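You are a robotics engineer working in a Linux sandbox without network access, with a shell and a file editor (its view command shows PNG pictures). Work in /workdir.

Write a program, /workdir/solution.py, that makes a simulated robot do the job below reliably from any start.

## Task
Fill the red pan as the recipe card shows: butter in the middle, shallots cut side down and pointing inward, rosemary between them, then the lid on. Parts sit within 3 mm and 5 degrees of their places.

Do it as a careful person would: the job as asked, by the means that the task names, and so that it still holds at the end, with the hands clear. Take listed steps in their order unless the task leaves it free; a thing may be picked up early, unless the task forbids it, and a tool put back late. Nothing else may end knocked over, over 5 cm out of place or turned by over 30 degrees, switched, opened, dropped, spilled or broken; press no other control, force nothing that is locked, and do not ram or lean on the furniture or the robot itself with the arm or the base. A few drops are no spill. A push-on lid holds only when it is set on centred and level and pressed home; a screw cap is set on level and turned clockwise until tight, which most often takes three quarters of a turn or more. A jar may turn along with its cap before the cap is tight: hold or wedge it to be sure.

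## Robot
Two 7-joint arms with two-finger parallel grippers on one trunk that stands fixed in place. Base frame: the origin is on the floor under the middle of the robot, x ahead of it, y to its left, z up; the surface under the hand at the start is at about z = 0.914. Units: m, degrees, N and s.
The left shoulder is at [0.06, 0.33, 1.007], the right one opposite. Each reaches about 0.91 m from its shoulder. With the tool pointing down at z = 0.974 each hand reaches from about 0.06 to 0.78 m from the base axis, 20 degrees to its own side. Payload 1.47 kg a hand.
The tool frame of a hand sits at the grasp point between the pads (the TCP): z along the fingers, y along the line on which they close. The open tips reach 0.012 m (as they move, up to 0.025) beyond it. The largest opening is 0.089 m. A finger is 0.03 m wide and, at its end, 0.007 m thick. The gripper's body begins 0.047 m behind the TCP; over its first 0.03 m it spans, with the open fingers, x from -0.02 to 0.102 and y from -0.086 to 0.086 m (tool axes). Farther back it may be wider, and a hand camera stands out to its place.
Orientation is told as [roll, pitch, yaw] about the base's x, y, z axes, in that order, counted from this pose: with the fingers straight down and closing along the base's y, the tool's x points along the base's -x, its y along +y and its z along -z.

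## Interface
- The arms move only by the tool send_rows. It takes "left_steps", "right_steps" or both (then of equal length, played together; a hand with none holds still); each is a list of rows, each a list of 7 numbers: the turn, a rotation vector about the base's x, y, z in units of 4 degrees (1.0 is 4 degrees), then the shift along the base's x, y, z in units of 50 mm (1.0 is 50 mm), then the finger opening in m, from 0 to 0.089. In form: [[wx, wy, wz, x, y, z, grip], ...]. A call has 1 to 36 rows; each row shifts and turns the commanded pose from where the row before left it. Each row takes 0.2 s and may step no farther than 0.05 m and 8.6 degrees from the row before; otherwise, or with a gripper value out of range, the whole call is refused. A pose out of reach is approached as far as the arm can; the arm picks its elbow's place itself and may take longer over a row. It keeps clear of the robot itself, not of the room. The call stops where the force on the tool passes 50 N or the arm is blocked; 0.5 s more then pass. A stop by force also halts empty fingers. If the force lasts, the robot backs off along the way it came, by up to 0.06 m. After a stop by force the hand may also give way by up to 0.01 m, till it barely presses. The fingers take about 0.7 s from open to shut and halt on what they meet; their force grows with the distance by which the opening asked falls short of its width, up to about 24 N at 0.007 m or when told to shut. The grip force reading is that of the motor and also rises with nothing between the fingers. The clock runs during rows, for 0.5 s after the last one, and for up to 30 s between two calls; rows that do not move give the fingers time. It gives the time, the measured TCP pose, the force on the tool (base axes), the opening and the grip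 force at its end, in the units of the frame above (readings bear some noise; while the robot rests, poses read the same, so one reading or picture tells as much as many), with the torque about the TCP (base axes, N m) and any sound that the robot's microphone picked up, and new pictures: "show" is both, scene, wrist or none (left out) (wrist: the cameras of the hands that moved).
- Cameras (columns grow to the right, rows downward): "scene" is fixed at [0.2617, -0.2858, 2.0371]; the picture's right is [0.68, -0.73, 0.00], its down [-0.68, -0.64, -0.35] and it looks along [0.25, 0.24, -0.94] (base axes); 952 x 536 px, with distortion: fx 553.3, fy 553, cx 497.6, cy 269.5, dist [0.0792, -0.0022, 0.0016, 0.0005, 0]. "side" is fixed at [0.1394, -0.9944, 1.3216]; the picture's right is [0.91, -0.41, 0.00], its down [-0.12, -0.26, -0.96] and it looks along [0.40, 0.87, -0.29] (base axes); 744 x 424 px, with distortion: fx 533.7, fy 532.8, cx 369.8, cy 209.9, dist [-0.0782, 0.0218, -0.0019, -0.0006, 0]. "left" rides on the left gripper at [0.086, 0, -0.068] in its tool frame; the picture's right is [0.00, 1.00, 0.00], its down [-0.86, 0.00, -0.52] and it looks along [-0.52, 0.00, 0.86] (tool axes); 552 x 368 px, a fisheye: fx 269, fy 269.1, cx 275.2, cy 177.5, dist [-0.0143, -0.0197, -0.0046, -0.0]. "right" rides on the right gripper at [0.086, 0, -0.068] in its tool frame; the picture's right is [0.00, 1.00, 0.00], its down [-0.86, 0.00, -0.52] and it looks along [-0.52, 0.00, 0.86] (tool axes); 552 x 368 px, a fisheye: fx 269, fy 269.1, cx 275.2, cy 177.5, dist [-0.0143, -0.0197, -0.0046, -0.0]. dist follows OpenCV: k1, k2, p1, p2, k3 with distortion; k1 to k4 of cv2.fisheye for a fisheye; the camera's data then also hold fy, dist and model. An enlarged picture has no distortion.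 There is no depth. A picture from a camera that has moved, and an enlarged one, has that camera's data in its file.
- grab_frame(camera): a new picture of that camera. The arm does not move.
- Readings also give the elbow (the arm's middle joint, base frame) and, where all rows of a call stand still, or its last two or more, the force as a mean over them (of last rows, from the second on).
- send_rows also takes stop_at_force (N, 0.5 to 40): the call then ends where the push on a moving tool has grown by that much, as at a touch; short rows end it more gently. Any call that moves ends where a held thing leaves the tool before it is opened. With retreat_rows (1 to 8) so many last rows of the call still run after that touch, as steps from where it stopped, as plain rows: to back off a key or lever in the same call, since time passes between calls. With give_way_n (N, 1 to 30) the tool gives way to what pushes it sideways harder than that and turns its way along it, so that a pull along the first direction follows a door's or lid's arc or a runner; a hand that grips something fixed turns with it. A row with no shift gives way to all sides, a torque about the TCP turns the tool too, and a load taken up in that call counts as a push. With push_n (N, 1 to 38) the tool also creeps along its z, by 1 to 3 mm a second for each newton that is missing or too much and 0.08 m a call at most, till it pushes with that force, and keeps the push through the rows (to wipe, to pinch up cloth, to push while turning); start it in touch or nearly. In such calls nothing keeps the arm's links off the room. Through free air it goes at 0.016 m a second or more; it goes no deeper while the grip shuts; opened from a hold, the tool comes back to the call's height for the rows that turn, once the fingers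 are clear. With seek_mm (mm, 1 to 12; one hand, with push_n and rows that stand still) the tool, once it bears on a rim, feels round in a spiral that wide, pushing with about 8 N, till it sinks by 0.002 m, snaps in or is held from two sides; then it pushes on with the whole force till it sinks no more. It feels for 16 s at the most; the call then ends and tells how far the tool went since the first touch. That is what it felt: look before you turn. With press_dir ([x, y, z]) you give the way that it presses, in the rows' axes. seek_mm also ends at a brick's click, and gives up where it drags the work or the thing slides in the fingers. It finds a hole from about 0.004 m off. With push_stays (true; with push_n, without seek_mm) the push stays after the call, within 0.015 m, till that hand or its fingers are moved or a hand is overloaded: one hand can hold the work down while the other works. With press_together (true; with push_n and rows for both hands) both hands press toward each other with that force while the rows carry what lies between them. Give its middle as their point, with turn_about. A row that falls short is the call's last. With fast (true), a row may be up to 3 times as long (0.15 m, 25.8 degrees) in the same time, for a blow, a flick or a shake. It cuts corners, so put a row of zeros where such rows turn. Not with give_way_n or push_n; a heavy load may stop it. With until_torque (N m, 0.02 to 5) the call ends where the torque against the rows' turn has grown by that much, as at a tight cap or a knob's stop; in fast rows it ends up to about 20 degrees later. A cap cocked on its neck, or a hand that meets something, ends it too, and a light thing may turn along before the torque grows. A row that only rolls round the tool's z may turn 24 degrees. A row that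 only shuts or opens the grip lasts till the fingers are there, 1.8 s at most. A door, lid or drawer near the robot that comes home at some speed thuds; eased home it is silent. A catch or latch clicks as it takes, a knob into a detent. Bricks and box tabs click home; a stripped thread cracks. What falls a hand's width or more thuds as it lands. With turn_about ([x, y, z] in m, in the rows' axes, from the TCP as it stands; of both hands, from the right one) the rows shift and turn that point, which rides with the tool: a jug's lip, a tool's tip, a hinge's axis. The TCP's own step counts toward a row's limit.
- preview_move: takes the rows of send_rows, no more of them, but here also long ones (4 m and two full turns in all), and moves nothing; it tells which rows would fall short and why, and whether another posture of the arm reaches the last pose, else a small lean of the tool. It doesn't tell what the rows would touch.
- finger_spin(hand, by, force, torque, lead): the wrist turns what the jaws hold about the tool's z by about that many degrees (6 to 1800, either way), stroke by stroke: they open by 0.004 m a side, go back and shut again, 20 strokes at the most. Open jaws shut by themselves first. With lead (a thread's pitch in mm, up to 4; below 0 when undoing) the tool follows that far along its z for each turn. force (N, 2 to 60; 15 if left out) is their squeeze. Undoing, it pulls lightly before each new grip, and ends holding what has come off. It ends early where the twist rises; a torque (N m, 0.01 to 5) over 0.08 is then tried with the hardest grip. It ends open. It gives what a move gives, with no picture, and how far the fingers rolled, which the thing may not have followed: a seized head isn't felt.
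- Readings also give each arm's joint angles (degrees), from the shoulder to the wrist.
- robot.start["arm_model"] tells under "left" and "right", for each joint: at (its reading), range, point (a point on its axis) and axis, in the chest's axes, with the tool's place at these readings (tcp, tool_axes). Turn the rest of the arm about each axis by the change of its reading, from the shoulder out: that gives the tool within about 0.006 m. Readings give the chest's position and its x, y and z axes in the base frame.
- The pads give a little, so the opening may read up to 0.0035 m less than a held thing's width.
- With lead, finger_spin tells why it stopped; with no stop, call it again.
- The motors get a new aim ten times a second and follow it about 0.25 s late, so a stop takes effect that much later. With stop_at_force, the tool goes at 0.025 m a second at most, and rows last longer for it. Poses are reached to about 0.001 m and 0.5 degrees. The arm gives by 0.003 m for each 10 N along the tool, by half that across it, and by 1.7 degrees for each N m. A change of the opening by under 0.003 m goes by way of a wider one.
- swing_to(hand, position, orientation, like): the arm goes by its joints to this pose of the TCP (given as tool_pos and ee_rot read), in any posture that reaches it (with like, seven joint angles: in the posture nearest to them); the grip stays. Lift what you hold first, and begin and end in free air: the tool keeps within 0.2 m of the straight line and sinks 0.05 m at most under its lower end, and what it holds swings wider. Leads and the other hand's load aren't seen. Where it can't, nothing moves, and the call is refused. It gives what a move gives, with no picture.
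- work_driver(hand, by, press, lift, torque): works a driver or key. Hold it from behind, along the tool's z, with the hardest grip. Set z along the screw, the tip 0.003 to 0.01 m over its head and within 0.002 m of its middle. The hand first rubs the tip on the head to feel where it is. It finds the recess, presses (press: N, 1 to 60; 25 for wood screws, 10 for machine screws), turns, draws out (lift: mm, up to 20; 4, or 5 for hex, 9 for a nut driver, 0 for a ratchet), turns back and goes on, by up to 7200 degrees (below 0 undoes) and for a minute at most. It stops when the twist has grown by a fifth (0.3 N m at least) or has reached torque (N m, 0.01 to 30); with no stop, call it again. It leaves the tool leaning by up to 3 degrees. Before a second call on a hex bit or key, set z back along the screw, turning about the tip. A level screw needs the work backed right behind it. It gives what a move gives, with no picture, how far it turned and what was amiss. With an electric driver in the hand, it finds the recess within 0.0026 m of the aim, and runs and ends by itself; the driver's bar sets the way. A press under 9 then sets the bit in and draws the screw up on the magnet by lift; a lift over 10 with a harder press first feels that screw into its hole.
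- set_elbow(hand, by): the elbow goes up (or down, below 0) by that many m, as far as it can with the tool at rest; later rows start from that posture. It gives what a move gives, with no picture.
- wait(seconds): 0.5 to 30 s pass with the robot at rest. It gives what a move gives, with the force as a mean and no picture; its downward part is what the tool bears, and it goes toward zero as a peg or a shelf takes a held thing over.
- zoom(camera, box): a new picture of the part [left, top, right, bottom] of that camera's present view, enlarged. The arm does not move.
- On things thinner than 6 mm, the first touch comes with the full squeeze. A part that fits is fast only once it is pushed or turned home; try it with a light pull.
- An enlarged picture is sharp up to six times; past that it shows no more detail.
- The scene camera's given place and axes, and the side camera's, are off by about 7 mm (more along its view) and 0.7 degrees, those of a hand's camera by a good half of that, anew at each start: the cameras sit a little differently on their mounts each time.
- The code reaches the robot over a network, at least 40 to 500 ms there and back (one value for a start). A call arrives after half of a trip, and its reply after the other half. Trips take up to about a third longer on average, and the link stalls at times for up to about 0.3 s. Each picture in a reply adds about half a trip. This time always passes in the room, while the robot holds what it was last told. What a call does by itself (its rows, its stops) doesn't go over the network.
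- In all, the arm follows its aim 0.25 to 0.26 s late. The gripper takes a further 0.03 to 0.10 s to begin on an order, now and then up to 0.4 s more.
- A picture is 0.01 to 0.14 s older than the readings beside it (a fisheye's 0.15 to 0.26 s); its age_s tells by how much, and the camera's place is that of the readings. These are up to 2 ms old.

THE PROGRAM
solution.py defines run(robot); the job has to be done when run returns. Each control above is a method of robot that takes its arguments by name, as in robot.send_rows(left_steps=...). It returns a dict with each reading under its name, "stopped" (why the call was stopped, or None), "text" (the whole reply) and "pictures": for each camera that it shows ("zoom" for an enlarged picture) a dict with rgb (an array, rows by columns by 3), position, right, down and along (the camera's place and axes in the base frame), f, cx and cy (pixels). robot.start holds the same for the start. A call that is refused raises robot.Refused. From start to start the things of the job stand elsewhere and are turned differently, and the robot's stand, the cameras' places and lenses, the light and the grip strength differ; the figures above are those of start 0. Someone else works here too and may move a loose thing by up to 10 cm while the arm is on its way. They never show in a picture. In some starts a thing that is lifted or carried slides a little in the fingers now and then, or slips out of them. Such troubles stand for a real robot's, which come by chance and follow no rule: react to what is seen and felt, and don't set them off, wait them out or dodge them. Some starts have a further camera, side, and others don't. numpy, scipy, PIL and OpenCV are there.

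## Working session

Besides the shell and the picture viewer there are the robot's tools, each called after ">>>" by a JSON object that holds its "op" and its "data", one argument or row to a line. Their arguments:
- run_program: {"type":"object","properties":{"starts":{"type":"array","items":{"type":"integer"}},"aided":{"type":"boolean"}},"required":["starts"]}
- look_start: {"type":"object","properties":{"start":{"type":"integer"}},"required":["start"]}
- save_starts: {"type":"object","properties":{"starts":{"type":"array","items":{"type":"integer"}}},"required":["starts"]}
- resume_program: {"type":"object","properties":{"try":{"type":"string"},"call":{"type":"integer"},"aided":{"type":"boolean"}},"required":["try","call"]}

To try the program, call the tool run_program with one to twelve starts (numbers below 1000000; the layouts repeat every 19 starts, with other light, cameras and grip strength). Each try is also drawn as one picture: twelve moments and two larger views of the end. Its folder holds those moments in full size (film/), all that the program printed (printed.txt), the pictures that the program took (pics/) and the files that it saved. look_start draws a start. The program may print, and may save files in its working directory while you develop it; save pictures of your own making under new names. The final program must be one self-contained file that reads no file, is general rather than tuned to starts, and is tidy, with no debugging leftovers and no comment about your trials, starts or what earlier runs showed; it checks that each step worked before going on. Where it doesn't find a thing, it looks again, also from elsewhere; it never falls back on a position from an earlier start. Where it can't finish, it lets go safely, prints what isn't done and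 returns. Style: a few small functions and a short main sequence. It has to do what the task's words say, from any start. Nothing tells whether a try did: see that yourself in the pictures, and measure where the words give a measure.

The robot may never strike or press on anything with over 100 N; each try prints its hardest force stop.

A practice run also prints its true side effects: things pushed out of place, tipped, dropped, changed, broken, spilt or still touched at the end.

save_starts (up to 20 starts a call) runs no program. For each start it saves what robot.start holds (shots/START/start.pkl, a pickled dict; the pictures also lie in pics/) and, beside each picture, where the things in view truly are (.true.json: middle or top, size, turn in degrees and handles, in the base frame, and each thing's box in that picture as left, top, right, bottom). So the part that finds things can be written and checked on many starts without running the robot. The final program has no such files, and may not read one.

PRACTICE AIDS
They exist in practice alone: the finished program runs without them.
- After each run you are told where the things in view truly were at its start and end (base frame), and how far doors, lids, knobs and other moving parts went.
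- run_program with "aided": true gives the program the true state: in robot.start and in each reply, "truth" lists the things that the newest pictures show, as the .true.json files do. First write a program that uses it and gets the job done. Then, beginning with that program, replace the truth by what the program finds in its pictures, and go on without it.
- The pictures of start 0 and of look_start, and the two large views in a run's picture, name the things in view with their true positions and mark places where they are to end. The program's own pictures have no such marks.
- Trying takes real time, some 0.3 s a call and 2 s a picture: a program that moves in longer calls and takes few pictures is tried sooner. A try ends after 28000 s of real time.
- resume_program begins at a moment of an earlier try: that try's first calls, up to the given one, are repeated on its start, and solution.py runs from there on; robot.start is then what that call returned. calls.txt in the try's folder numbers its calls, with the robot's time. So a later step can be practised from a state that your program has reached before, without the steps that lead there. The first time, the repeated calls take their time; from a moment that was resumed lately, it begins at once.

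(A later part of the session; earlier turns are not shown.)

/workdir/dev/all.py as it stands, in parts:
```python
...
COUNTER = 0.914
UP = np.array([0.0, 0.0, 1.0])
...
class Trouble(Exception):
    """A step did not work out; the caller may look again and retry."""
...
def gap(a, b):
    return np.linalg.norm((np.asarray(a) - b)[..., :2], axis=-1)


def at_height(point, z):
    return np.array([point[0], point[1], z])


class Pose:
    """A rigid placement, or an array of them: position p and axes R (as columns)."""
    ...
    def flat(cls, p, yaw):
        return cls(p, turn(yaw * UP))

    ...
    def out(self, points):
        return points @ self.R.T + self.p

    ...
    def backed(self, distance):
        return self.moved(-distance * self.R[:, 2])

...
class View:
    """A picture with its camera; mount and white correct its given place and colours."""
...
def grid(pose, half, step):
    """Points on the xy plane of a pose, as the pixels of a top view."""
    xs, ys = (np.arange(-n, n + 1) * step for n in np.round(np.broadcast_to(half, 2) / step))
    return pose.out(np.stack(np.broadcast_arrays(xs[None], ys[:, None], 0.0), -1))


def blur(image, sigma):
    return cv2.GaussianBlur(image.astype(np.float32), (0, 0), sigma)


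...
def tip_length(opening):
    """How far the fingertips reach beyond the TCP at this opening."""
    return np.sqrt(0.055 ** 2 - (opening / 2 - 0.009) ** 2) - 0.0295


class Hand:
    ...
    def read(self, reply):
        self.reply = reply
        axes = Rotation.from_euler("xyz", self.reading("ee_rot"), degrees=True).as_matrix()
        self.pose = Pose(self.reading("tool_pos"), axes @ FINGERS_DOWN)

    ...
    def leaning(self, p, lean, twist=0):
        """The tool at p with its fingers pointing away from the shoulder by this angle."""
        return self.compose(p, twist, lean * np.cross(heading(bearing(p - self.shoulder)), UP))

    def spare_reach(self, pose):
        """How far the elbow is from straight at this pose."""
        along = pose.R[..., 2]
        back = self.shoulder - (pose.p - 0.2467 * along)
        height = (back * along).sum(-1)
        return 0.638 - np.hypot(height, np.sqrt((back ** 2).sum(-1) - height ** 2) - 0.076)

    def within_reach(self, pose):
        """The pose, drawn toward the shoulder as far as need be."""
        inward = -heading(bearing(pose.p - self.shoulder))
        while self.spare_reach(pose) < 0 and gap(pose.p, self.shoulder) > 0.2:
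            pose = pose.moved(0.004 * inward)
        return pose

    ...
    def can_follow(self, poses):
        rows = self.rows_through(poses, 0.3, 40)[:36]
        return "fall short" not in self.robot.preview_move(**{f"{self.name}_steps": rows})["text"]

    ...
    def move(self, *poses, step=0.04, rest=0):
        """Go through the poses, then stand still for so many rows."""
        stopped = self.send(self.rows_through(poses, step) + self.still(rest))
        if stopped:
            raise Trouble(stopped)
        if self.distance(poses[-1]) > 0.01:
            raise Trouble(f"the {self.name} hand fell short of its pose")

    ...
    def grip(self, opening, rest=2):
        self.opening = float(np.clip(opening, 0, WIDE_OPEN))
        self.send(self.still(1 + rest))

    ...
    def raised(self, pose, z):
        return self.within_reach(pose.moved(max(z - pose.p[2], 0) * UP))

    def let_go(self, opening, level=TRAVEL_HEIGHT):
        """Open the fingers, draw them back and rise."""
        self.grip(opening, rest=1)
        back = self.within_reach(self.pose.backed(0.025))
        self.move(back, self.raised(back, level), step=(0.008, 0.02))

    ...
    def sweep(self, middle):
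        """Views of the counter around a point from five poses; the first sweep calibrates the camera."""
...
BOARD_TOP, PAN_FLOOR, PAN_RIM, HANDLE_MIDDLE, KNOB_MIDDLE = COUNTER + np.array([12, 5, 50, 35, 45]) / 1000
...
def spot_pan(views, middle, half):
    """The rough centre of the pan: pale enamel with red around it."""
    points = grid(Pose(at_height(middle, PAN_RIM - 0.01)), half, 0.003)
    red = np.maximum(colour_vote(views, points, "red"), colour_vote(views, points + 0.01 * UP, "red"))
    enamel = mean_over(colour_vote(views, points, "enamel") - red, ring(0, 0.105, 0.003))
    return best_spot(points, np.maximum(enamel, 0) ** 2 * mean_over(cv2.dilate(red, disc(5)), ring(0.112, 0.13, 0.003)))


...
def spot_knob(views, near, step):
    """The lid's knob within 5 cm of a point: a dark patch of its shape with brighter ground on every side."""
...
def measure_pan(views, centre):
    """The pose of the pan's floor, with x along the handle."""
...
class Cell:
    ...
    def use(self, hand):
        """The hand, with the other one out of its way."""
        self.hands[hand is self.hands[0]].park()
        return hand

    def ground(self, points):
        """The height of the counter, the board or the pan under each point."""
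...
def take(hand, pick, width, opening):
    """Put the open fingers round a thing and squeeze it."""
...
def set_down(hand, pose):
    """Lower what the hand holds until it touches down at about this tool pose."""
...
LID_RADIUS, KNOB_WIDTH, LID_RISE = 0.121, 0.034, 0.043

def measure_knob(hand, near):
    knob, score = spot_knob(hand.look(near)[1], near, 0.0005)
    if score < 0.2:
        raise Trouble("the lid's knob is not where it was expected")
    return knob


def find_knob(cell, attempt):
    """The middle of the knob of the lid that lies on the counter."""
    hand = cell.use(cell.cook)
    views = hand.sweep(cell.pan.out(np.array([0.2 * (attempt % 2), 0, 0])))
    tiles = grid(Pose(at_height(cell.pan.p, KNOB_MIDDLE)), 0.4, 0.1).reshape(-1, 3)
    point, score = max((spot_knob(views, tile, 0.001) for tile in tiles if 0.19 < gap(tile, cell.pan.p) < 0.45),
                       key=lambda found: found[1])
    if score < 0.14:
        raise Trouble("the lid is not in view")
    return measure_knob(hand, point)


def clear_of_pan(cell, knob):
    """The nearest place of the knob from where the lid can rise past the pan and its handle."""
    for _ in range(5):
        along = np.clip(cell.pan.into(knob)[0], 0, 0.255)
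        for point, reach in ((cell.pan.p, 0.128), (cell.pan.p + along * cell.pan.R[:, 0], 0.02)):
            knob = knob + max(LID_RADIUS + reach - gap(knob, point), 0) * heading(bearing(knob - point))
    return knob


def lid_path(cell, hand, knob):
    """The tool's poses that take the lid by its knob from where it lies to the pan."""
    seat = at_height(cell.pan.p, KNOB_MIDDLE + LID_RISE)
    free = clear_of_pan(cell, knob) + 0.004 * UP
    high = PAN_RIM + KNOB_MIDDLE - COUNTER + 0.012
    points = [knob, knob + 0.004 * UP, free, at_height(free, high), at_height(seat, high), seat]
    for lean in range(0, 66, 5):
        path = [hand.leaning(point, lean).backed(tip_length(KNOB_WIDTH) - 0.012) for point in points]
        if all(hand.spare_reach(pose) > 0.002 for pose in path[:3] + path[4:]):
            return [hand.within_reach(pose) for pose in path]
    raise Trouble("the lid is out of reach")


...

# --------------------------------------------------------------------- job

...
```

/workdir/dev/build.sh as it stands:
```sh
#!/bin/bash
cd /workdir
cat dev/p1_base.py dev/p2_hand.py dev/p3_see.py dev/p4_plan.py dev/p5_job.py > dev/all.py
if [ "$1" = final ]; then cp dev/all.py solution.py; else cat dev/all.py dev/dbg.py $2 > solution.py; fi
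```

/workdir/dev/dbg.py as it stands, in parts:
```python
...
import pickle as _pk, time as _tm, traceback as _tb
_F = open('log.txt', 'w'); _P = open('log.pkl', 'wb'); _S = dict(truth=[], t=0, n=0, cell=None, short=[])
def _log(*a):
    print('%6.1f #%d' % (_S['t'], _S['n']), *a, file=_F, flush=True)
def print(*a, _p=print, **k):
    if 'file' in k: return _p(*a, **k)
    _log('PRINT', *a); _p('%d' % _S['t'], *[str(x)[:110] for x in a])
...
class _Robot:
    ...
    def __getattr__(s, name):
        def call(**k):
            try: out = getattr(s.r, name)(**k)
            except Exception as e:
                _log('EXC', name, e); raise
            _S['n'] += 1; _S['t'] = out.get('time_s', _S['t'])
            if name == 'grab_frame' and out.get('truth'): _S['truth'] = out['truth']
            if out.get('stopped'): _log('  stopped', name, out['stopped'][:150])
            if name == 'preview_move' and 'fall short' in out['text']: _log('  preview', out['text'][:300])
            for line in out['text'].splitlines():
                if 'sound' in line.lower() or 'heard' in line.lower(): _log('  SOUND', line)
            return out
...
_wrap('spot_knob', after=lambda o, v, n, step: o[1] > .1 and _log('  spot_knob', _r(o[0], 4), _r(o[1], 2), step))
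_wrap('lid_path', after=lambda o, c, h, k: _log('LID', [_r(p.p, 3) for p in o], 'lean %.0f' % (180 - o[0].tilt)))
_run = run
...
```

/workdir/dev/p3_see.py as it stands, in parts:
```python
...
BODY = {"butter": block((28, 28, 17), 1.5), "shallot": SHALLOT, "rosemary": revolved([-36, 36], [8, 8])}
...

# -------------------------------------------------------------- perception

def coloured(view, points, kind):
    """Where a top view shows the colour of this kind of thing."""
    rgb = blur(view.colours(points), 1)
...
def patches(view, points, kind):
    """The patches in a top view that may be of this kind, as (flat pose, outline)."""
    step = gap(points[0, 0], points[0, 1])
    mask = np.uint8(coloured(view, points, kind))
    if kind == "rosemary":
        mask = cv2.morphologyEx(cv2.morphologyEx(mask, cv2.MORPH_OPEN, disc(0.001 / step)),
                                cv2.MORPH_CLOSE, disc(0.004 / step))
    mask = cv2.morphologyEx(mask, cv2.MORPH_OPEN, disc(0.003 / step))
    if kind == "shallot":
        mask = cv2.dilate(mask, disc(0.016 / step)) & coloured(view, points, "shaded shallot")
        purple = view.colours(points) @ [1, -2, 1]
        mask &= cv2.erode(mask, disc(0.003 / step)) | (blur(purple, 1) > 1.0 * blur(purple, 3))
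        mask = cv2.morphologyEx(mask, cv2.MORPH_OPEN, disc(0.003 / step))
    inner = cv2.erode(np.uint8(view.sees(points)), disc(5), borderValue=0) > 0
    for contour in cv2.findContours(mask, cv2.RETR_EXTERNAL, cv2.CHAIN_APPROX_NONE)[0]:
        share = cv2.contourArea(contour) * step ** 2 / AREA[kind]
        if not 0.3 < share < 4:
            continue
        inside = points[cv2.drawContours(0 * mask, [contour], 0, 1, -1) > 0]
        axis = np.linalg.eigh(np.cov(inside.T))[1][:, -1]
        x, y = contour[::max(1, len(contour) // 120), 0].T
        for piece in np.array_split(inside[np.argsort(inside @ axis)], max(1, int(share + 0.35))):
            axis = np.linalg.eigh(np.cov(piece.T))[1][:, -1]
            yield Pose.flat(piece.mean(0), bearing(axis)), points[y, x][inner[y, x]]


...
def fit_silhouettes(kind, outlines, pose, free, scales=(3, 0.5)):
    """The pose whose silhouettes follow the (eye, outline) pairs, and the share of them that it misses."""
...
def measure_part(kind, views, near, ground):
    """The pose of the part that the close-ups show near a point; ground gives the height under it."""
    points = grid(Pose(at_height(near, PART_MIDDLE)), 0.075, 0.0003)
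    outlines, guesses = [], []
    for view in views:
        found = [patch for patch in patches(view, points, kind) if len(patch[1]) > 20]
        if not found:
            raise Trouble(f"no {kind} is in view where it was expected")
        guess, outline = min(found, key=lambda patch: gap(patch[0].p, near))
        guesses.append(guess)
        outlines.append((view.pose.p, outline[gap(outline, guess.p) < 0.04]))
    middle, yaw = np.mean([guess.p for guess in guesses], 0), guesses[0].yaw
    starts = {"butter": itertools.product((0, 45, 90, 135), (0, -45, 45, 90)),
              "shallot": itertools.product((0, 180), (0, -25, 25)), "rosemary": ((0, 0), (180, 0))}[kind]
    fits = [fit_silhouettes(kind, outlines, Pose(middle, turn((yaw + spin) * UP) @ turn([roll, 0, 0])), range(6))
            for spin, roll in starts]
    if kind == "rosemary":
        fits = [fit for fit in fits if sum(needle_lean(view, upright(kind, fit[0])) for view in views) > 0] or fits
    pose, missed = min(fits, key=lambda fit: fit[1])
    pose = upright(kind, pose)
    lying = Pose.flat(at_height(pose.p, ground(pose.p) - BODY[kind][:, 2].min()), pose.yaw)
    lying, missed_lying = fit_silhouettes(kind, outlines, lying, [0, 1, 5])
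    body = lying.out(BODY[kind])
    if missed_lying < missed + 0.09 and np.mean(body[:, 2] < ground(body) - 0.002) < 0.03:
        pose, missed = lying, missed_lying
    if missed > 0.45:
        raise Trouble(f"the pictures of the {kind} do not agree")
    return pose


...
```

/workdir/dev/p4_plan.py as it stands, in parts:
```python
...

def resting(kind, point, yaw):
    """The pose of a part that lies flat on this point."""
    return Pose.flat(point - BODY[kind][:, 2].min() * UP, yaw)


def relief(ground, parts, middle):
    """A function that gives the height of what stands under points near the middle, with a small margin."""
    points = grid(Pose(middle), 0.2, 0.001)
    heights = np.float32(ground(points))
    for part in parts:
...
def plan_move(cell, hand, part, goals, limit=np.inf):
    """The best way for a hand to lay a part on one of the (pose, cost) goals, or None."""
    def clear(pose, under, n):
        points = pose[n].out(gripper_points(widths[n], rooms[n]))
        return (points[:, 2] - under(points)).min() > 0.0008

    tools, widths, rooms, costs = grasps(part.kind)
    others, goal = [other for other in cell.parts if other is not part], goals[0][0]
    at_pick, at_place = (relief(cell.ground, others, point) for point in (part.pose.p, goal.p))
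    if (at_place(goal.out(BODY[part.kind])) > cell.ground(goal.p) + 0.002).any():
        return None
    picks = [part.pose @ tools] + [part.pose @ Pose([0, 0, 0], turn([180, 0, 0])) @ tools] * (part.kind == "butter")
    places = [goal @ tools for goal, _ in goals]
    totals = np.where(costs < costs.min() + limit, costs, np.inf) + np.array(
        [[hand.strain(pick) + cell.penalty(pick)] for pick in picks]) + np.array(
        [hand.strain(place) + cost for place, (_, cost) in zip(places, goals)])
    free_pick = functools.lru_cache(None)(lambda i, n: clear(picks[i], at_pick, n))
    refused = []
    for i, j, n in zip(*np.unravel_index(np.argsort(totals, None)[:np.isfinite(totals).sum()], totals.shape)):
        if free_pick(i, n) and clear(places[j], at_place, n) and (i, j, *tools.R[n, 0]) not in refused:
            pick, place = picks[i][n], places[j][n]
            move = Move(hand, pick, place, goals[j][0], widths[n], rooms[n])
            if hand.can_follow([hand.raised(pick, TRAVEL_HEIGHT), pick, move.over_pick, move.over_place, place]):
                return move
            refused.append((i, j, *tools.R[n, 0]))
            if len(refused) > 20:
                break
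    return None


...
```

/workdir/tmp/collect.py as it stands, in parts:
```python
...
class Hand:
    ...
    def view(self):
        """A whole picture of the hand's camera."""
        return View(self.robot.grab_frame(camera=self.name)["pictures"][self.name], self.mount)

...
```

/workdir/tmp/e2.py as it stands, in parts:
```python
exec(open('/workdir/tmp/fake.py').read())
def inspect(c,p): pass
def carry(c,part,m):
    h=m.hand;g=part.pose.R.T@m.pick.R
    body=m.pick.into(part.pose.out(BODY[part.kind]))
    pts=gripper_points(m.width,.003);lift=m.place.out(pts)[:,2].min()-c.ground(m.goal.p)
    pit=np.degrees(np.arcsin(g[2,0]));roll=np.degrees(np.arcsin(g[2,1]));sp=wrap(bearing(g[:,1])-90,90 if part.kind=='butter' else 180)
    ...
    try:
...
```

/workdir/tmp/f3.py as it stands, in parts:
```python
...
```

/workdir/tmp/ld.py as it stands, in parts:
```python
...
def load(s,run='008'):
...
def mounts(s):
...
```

```bash
cd /workdir; python - <<'EOF'
s=open('dev/p3_see.py').read()
s=s.replace("(blur(purple, 1) > 1.0 * blur(purple, 3))","(blur(purple, 1) > blur(purple, 3))")
old=s[s.index("    lying = Pose.flat(at_height(pose.p, ground(pose.p)"):s.index("    if missed > 0.45:")]
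new='''    for level in np.unique(ground(pose.out(BODY[kind])))[:2]:
        lying, missed_lying = fit_silhouettes(kind, outlines, resting(kind, at_height(pose.p, level), pose.yaw), [0, 1, 5])
        body = lying.out(BODY[kind])
        if missed_lying < missed + 0.09 and np.mean(body[:, 2] < ground(body) - 0.002) < 0.03:
            pose, missed = lying, missed_lying
            break
'''
s=s.replace(old,new)
s=s.replace('''

# -------------------------------------------------------------- perception
''','''

def resting(kind, point, yaw):
    """The pose of a part that lies flat on this point."""
    return Pose.flat(point - BODY[kind][:, 2].min() * UP, yaw)


# -------------------------------------------------------------- perception
''')
open('dev/p3_see.py','w').write(s)
s=open('dev/p4_plan.py').read()
s=s.replace('''def resting(kind, point, yaw):
    """The pose of a part that lies flat on this point."""
    return Pose.flat(point - BODY[kind][:, 2].min() * UP, yaw)


''','')
s=s.replace("            if hand.can_follow([hand.raised(pick","            if cell.use(hand).can_follow([hand.raised(pick")
open('dev/p4_plan.py','w').write(s)
EOF
bash dev/build.sh;OMP_NUM_THREADS=1 python tmp/f3.py shallot,butter,rosemary 010_start0 010_start1 > tmp/A.txt & OMP_NUM_THREADS=1 python tmp/f3.py shallot,butter,rosemary 010_start6 010_start7 > tmp/B.txt; wait; cat tmp/A.txt tmp/B.txt; cat tmp/ld.py; cat tmp/c1.py
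```

```text
010_start0 416 shallot  [ 1.6 -0.1  0.7] yaw -0.0 tilt 15/14 1.7s
010_start0 526 shallot  [2.5 0.1 0.1] yaw 0.0 tilt 18/14 2.0s
010_start0 563 shallot  [2.6 0.2 0.5] yaw -0.8 tilt 19/14 1.7s
0 21 [ 0.64  0.07  0.5  -0.19] [0.77 0.36 0.11 0.38]
1 24 [0.41 0.07 0.5  0.15] [0.39 0.3  0.   0.35]
010_start6 100 shallot  [ 0.6 -0.6  0.3] yaw -0.1 tilt 21/18 1.6s
0 26 [0.14 0.06 0.49 0.05] [0.33 0.38 0.05 0.49]
1 29 [-0.09  0.38  0.5   0.09] [0.32 0.4  0.   0.32]
import sys,pickle,numpy as np,cv2,os,time
exec(open('/workdir/dev/p1_base.py').read())
sys.path.insert(0,'/workdir/tmp')
from mg import mont
S=[1,2,4,8,9,12,14,16,26,30]
MODE=os.environ.get('MODE','A')
def load(s,run='008'):
    d=pickle.load(open(f'/workdir/runs/{run}_start{s}/log.pkl','rb'))
    if MODE=='A':
        for h in('left','right'):
            es=[e for e in d['log'] if e['hand']==h]
            off=np.mean([np.array(e['pic']['position'])-Pose(*e['tool']).out(CAMERA_IN_TOOL) for e in es if e['tag']=='cal'],0)
            for e in es: e['pic']=dict(e['pic'],position=np.array(e['pic']['position'])-off)
    return d
def mounts(s):
    f=f'/workdir/tmp/mount{MODE}{s}.pkl'
    if not os.path.exists(f):
        d=load(s);m={}
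        for h in('left','right'):
            M,w=solve_mount([e['pic'] for e in d['log'] if e['tag']=='cal' and e['hand']==h]);m[h]=(M.p,M.R,w)
        pickle.dump(m,open(f,'wb'))
    return {h:(Pose(*v[:2]),v[2]) for h,v in pickle.load(open(f,'rb')).items()}
exec(open('/workdir/tmp/ld.py').read());exec(open('/workdir/dev/p3_see.py').read())
K=sys.argv[1].split(',')
for s in S:
    m=mounts(s);d=load(s);E=[e for e in d['log'] if e['tag']=='part']
    for a,b in zip(E[::2],E[1::2]):
        t=a['t'];kind=t['name'].split()[0];c=np.array(t['centre'])
        if kind not in K: continue
        vs=[View(e['pic'],*m['left']) for e in(a,b)];t0=time.time()
        try: p,mi,l,ml=measure_part(kind,vs,c+[.005,-.005,0],lambda p:BOARD_TOP if p[2]>.931 else COUNTER)
        except Trouble as x: print(s,kind,x);continue
        per=90 if kind=='butter' else 360
        f=lambda p:'%5.1f %5.1f %5.1f y%6.1f'%(*((p.p-c)*1000),wrap(p.yaw-t['yaw'],per))
        print('%2d %s t%3d/%5.1f |'%(s,kind[:4],t['tilt'],p.tilt),f(p),'%.2f |'%mi,f(l),'%.2f'%ml,'%.1fs'%(time.time()-t0))
```

```bash
cd /workdir; grep -l spot_knob tmp/*.py; cat tmp/d3.py | head -40; python - <<'EOF'
import pickle,collections
d=pickle.load(open('/workdir/runs/008_start1/log.pkl','rb'))
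print(collections.Counter((e['tag'],e['hand']) for e in d['log']))
EOF
grep -n "lid" runs/010_start7/printed.txt | head; python -c "
import json;print([t for t in json.load(open('/workdir/shots/0/pics/'+sorted(__import__('os').listdir('/workdir/shots/0/pics'))[2])) ] if 0 else '')"; ls shots/0/pics; python -c "
import json
d=json.load(open('/workdir/shots/0/pics/000_scene.true.json'))
for t in (d if isinstance(d,list) else d['things']): print(t)"
```

```text
tmp/c3.py
exec(open('/workdir/tmp/ld.py').read())
from lay import things
ims=[]
for s in range(19):
    d=pickle.load(open(f'shots/{s}/start.pkl','rb'))
    if 'side' not in d['pictures']: continue
    lid=[t for t in things(s) if 'lid' in t['name']][0]
    v=View(d['pictures']['side']);u=v.project(np.array(lid['centre']))
    ray=v.pose.p-lid['centre'];print(s,np.round(u),np.degrees(np.arcsin(ray[2]/np.linalg.norm(ray))),np.linalg.norm(ray))
    M=np.float32([[4,0,320-4*u[0]],[0,4,160-4*u[1]]])
    ims.append(cv2.warpAffine(d['pictures']['side']['rgb'][:,:,::-1].copy(),M,(640,320),flags=cv2.INTER_CUBIC))
ims=ims[:9]
while len(ims)%3: ims.append(ims[0]*0)
cv2.imwrite('tmp/a.png',np.vstack([np.hstack(ims[i:i+3]) for i in range(0,len(ims),3)]))
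Counter({('part', 'left'): 16, ('cal', 'left'): 5, ('cal', 'right'): 5, ('knob', 'right'): 2, ('lid', 'right'): 2, ('scene', None): 1})

000_left.json
000_left.png
000_left.true.json
000_right.json
000_right.png
000_right.true.json
000_scene.json
000_scene.png
000_scene.true.json
000_side.json
000_side.png
000_side.true.json
{'name': 'red enamel pan', 'centre': [0.518, -0.184, 0.939], 'size': [0.385, 0.24, 0.05], 'yaw': -125.0, 'tilt': 0, 'foot_top_z': [0.914, 0.964], 'box': [481, 250, 600, 440]}
{'name': 'butter pat', 'centre': [0.585, 0.133, 0.934], 'size': [0.028, 0.028, 0.017], 'yaw': 139.0, 'tilt': 0, 'foot_top_z': [0.926, 0.943], 'box': [451, 216, 465, 231]}
{'name': 'shallot half', 'centre': [0.616, 0.308, 0.929], 'size': [0.054, 0.034, 0.019], 'yaw': 90.0, 'tilt': 14, 'foot_top_z': [0.914, 0.945], 'box': [406, 164, 425, 179]}
{'name': 'shallot half', 'centre': [0.418, 0.319, 0.923], 'size': [0.054, 0.034, 0.019], 'yaw': -56.0, 'tilt': 0, 'foot_top_z': [0.914, 0.933], 'box': [333, 218, 358, 233]}
{'name': 'shallot half', 'centre': [0.378, 0.255, 0.931], 'size': [0.054, 0.034, 0.019], 'yaw': 175.0, 'tilt': 17, 'foot_top_z': [0.914, 0.947], 'box': [343, 242, 363, 263]}
{'name': 'shallot half', 'centre': [0.369, 0.113, 0.929], 'size': [0.054, 0.034, 0.019], 'yaw': -110.0, 'tilt': 23, 'foot_top_z': [0.911, 0.947], 'box': [385, 287, 391, 299]}
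{'name': 'shallot half', 'centre': [0.71, 0.264, 0.923], 'size': [0.054, 0.034, 0.019], 'yaw': -166.0, 'tilt': 0, 'foot_top_z': [0.914, 0.933], 'box': [448, 146, 465, 166]}
{'name': 'rosemary sprig', 'centre': [0.499, 0.23, 0.934], 'size': [0.072, 0.016, 0.016], 'yaw': -88.0, 'tilt': 0, 'foot_top_z': [0.926, 0.942], 'box': [387, 212, 411, 232]}
{'name': 'rosemary sprig', 'centre': [0.712, 0.11, 0.922], 'size': [0.072, 0.016, 0.016], 'yaw': 85.0, 'tilt': 0, 'foot_top_z': [0.914, 0.93], 'box': [494, 185, 516, 206]}
{'name': 'glass pan lid', 'centre': [0.521, -0.381, 0.94], 'size': [0.242, 0.242, 0.052], 'yaw': -62.0, 'tilt': 0, 'foot_top_z': [0.914, 0.966], 'box': [565, 348, 689, 479]}
{'name': 'bamboo board', 'centre': [0.531, 0.173, 0.92], 'size': [0.23, 0.28, 0.012], 'yaw': -94.0, 'tilt': 0, 'foot_top_z': [0.914, 0.926], 'box': [345, 160, 510, 286]}
```

```bash
cd /workdir; cat tmp/c3.py; python - <<'EOF'
s=open('dev/p5_job.py').read()
old=s[s.index("def measure_knob"):s.index("def clear_of_pan")]
new='''def measure_knob(hand, near):
    """The middle of the lid's knob: where the rays to it in two close-ups meet."""
    views = hand.look(near)[1]
    spots, scores = zip(*(spot_knob([view], near, 0.0005) for view in views))
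    rays = [(spot - view.pose.p) / (spot - view.pose.p)[2] for spot, view in zip(spots, views)]
    rise = (spots[1] - spots[0]) @ (rays[0] - rays[1]) / gap(*rays) ** 2
    ends = np.array(spots) + rise * np.array(rays)
    if min(scores) < 0.15 or gap(*ends) > 0.003:
        raise Trouble("the lid's knob is not where it was expected")
    return ends.mean(0)


def find_knob(cell, attempt):
    """Roughly where the lid's knob is, on the counter or on the pan."""
    views = cell.use(cell.cook).sweep(cell.pan.out(np.array([0.2 * (attempt % 2), 0, 0])))
    with contextlib.suppress(Trouble):
        cell.pan = measure_pan(views, spot_pan(views, cell.pan.p, 0.15)[0])
    tiles = grid(Pose(at_height(cell.pan.p, KNOB_MIDDLE)), 0.4, 0.1).reshape(-1, 3)
    tiles = [tile + LID_RISE * UP * (gap(tile, cell.pan.p) < 0.15) for tile in tiles if gap(tile, cell.pan.p) < 0.45]
    point, score = max((spot_knob(views, tile, 0.001) for tile in tiles), key=lambda found: found[1])
    if score < 0.14:
        raise Trouble("the lid is not in view")
    return point


'''
s=s.replace(old,new)
old=s[s.index("def lid_path"):s.index("# --------------------------------------------------------------------- job")]
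new='''def lid_path(cell, hand, knob, seat):
    """The tool's poses that take the lid by its knob from where it lies to its seat."""
    free = (knob if gap(knob, seat) < 0.1 else clear_of_pan(cell, knob)) + 0.004 * UP
    high = max(PAN_RIM + KNOB_MIDDLE - COUNTER + 0.012, free[2])
    points = [knob, knob + 0.004 * UP, free, at_height(free, high), at_height(seat, high), seat]
    for lean in range(0, 66, 5):
        path = [hand.leaning(point, lean).backed(tip_length(KNOB_WIDTH) - 0.012) for point in points]
        if all(hand.spare_reach(pose) > 0.002 for pose in path[:3] + path[4:]):
            return [hand.within_reach(pose) for pose in path]
    raise Trouble("the lid is out of reach")


def move_lid(hand, pick, lifted, free, high, over, seat):
    try:
        take(hand, pick, KNOB_WIDTH, KNOB_WIDTH + 0.02)
        hand.grip(KNOB_WIDTH - 0.015)
        hand.move(lifted, free, high, over, step=(0.002, 0.005, 0.012, 0.015), rest=2)
        set_down(hand, seat)
    finally:
        hand.let_go(KNOB_WIDTH + 0.02, seat.p[2] + 0.06)


def put_lid_on(cell):
    """Work until the lid's knob is seen over the middle of the pan."""
    near = None
    for attempt in range(8):
        try:
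            knob = measure_knob(cell.cook, find_knob(cell, attempt) if near is None else near)
            near = at_height(cell.pan.p, KNOB_MIDDLE + LID_RISE)
            if gap(knob, near) < 0.002 and abs(knob[2] - near[2]) < 0.008:
                return
            move_lid(cell.cook, *lid_path(cell, cell.cook, knob, near))
        except Trouble as trouble:
            print(f"lid: {trouble}; looking again")
            near = None
    raise Trouble("the lid could not be put on")


'''
s=s.replace(old,new)
open('dev/p5_job.py','w').write(s)
s=open('dev/dbg.py').read()
s=s.replace("lambda o, c, h, k: _log('LID'","lambda o, c, h, k, s: _log('LID'")
s=s.replace("            _S['n'] += 1;","            if _S['t'] > _LIMIT: raise RuntimeError('dev time limit')\n            _S['n'] += 1;")
s=s.replace("_F = open(","_LIMIT = 1600\n_F = open(")
open('dev/dbg.py','w').write(s)
EOF
bash dev/build.sh
cat > tmp/g3.py <<'EOF'
exec(open('/workdir/tmp/ld.py').read());exec(open('/workdir/dev/all.py').read())
for s in S:
    m=mounts(s);d=load(s)
    for tag in ('knob','lid'):
        E=[e for e in d['log'] if e['tag']==tag]
        if len(E)<2: continue
        class H:
            def look(self,p): return None,[View(e['pic'],*m['right']) for e in E[:2]]
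        c=at_height(E[0]['t']['centre'],KNOB_MIDDLE)
        for dz in (0,.006):
            try: print(s,tag,np.round((measure_knob(H(),c+[.004,-.005,dz])-c)*1000,1),end=' ')
            except Trouble as x: print(s,tag,x,end=' ')
        print()
EOF
OMP_NUM_THREADS=1 python tmp/g3.py
```

```text
exec(open('/workdir/tmp/ld.py').read());exec(open('/workdir/dev/p3_see.py').read())
for s in S[int(sys.argv[1])::2]:
    m=mounts(s);d=load(s);T=d['truth'];g=lambda n:[t for t in T if n in t['name']][0]
    p=g('enamel');pan=np.array(p['centre'])-.0725*heading(p['yaw']);b=g('board');l=g('lid')
    V=lambda tag,h:[View(e['pic'],*m[h]) for e in d['log'] if e['tag']==tag and e['hand']==h]
    R=V('cal','right');t0=time.time()
    tiles=[q for q in grid(Pose(at_height(pan,KNOB_MIDDLE)),.4,.1).reshape(-1,3) if .19<gap(q,pan)<.45]
    F=[spot_knob(R,q,.001) for q in tiles]
    tr=max([f for f in F if gap(f[0],l['centre'])<.02],key=lambda f:f[1]);ot=max([f for f in F if gap(f[0],l['centre'])>.02],key=lambda f:f[1])
    print(s,((tr[0]-l['centre'])[:2]*1000).round(1),'true %.2f other %.2f'%(tr[1],ot[1]),(ot[0]-pan).round(2),end=' ')
    for vs in (V('knob','right'),V('lid','right')):
      k2,sc2=spot_knob(vs,at_height(np.add(l['centre'],[.003,.004,0]),KNOB_MIDDLE),.0005);print('|',((k2-l['centre'])[:2]*1000).round(1),'%.2f'%sc2,end=' ')
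    print('false near %.2f'%spot_knob(V('lid','right'),at_height(np.add(l['centre'],[.0,.08,0]),KNOB_MIDDLE),.0005)[1],'%.1f'%(time.time()-t0))Traceback (most recent call last):
  File "/workdir/tmp/g3.py", line 9, in <module>
    c=at_height(E[0]['t']['centre'],KNOB_MIDDLE)
                ~~~~^^^^^
KeyError: 't'
```

```bash
cd /workdir; sed -i "s/E\[0\]\['t'\]\['centre'\]/[t for t in d['truth'] if 'lid' in t['name']][0]['centre']/" tmp/g3.py; OMP_NUM_THREADS=1 python tmp/g3.py
```

```text
1 knob [-0.3 -0.3 -1. ] 1 knob [-0.4 -0.7 -0.7] 
1 lid [ 0.2 -0.9  0.7] 1 lid [-0.4 -0.7 -0.7] 
2 knob [0.2 0.2 0.5] 2 knob [-0.3  0.1 -1.1] 
2 lid [-0.  -0.2 -0.9] 2 lid [-0.1  0.1 -1.3] 
4 knob [ 0.2  0.  -0.3] 4 knob [ 0.1 -0.2 -0.8] 
4 lid [ 0.5 -0.5  0. ] 4 lid [ 0.4 -0.5 -0.1] 
8 knob [-0.  -0.3 -1.6] 8 knob [ 0.  -0.7 -1.1] 
8 lid [ 0.3 -0.7 -0.8] 8 lid [ 0.  -0.7 -1.1] 
9 knob [-0.3 -0.2 -0.8] 9 knob [-0.4 -0.4 -2. ] 
9 lid [-0.1 -0.1 -1.1] 9 lid [-0.4 -0.4 -2. ] 
12 knob [ 0.2  0.5 -0.2] 12 knob [ 0.1  0.3 -1.8] 
12 lid [0.5 0.5 0. ] 12 lid [ 0.1  0.3 -1.8] 
14 knob [ 0.  -0.5  0. ] 14 knob [-0.5 -0.4 -0.7] 
14 lid [-0.5 -0.5  0. ] 14 lid [-0.5 -0.9 -0.7] 
16 knob [ 0.2 -0.2 -0.8] 16 knob [-0.1 -0.3 -0. ] 
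16 lid [ 0.  -0.5  0. ] 16 lid [ 0.2 -0.1  0.8] 
26 knob [ 0.3 -0.3 -0.9] 26 knob [ 0.2 -0.1 -0.8] 
26 lid [ 0.4 -0.  -1.8] 26 lid [-0.  -0.4 -1.8] 
30 knob [-0.3  0.3 -0.8] 30 knob [-0.6  0.3 -0.8] 
30 lid [-0.3  0.3 -0.8] 30 lid [-0.3 -0.1  0. ] 
```

```bash
cd /workdir; bash dev/build.sh; OMP_NUM_THREADS=1 timeout 500 python tmp/e2.py 0 7 13
```

```text
0 8 5s 14 Rb>(t0 l10/10 s0 p10 r0 h1) Ls~(t23 l16/8 s0 p0 r-8 h2) Ls~(t16 l17/0 s0 p0 r0 h1) Ls~(t14 l14/0 s0 p0 r0 h1) Ls~(t0 l0/0 s-15 p0 r0 h1) Lr~(t0 l10/10 s0 p-10 r0 h1) Rr>(t0 l10/10 s0 p10 r0 h1)
7 8 2s 14 Rb>(t0 l10/10 s0 p10 r0 h1) Rs>(t0 l20/20 s0 p20 r0 h1) Rs>(t0 l10/10 s0 p10 r0 h1) Ls~(t0 l0/0 s-30 p0 r0 h1) Rs>(t0 l20/20 s0 p20 r0 h1) Ls~(t0 l0/0 s30 p0 r0 h1 n) Rs>(t0 l10/10 s15 p10 r0 h1) Rr~(t0 l0/0 s-90 p0 r0 h1) Rr>(t0 l20/20 s0 p20 r0 h2) Lr~(t24 l15/10 s0 p-10 r0 h1)
13 8 2s 13 Rb>(t0 l10/10 s0 p10 r0 h1) NUDGEl l0 Ls~(t0 l10/10 s0 p10 r0 h1 n) Ls~(t19 l19/0 s0 p0 r0 h1)
```

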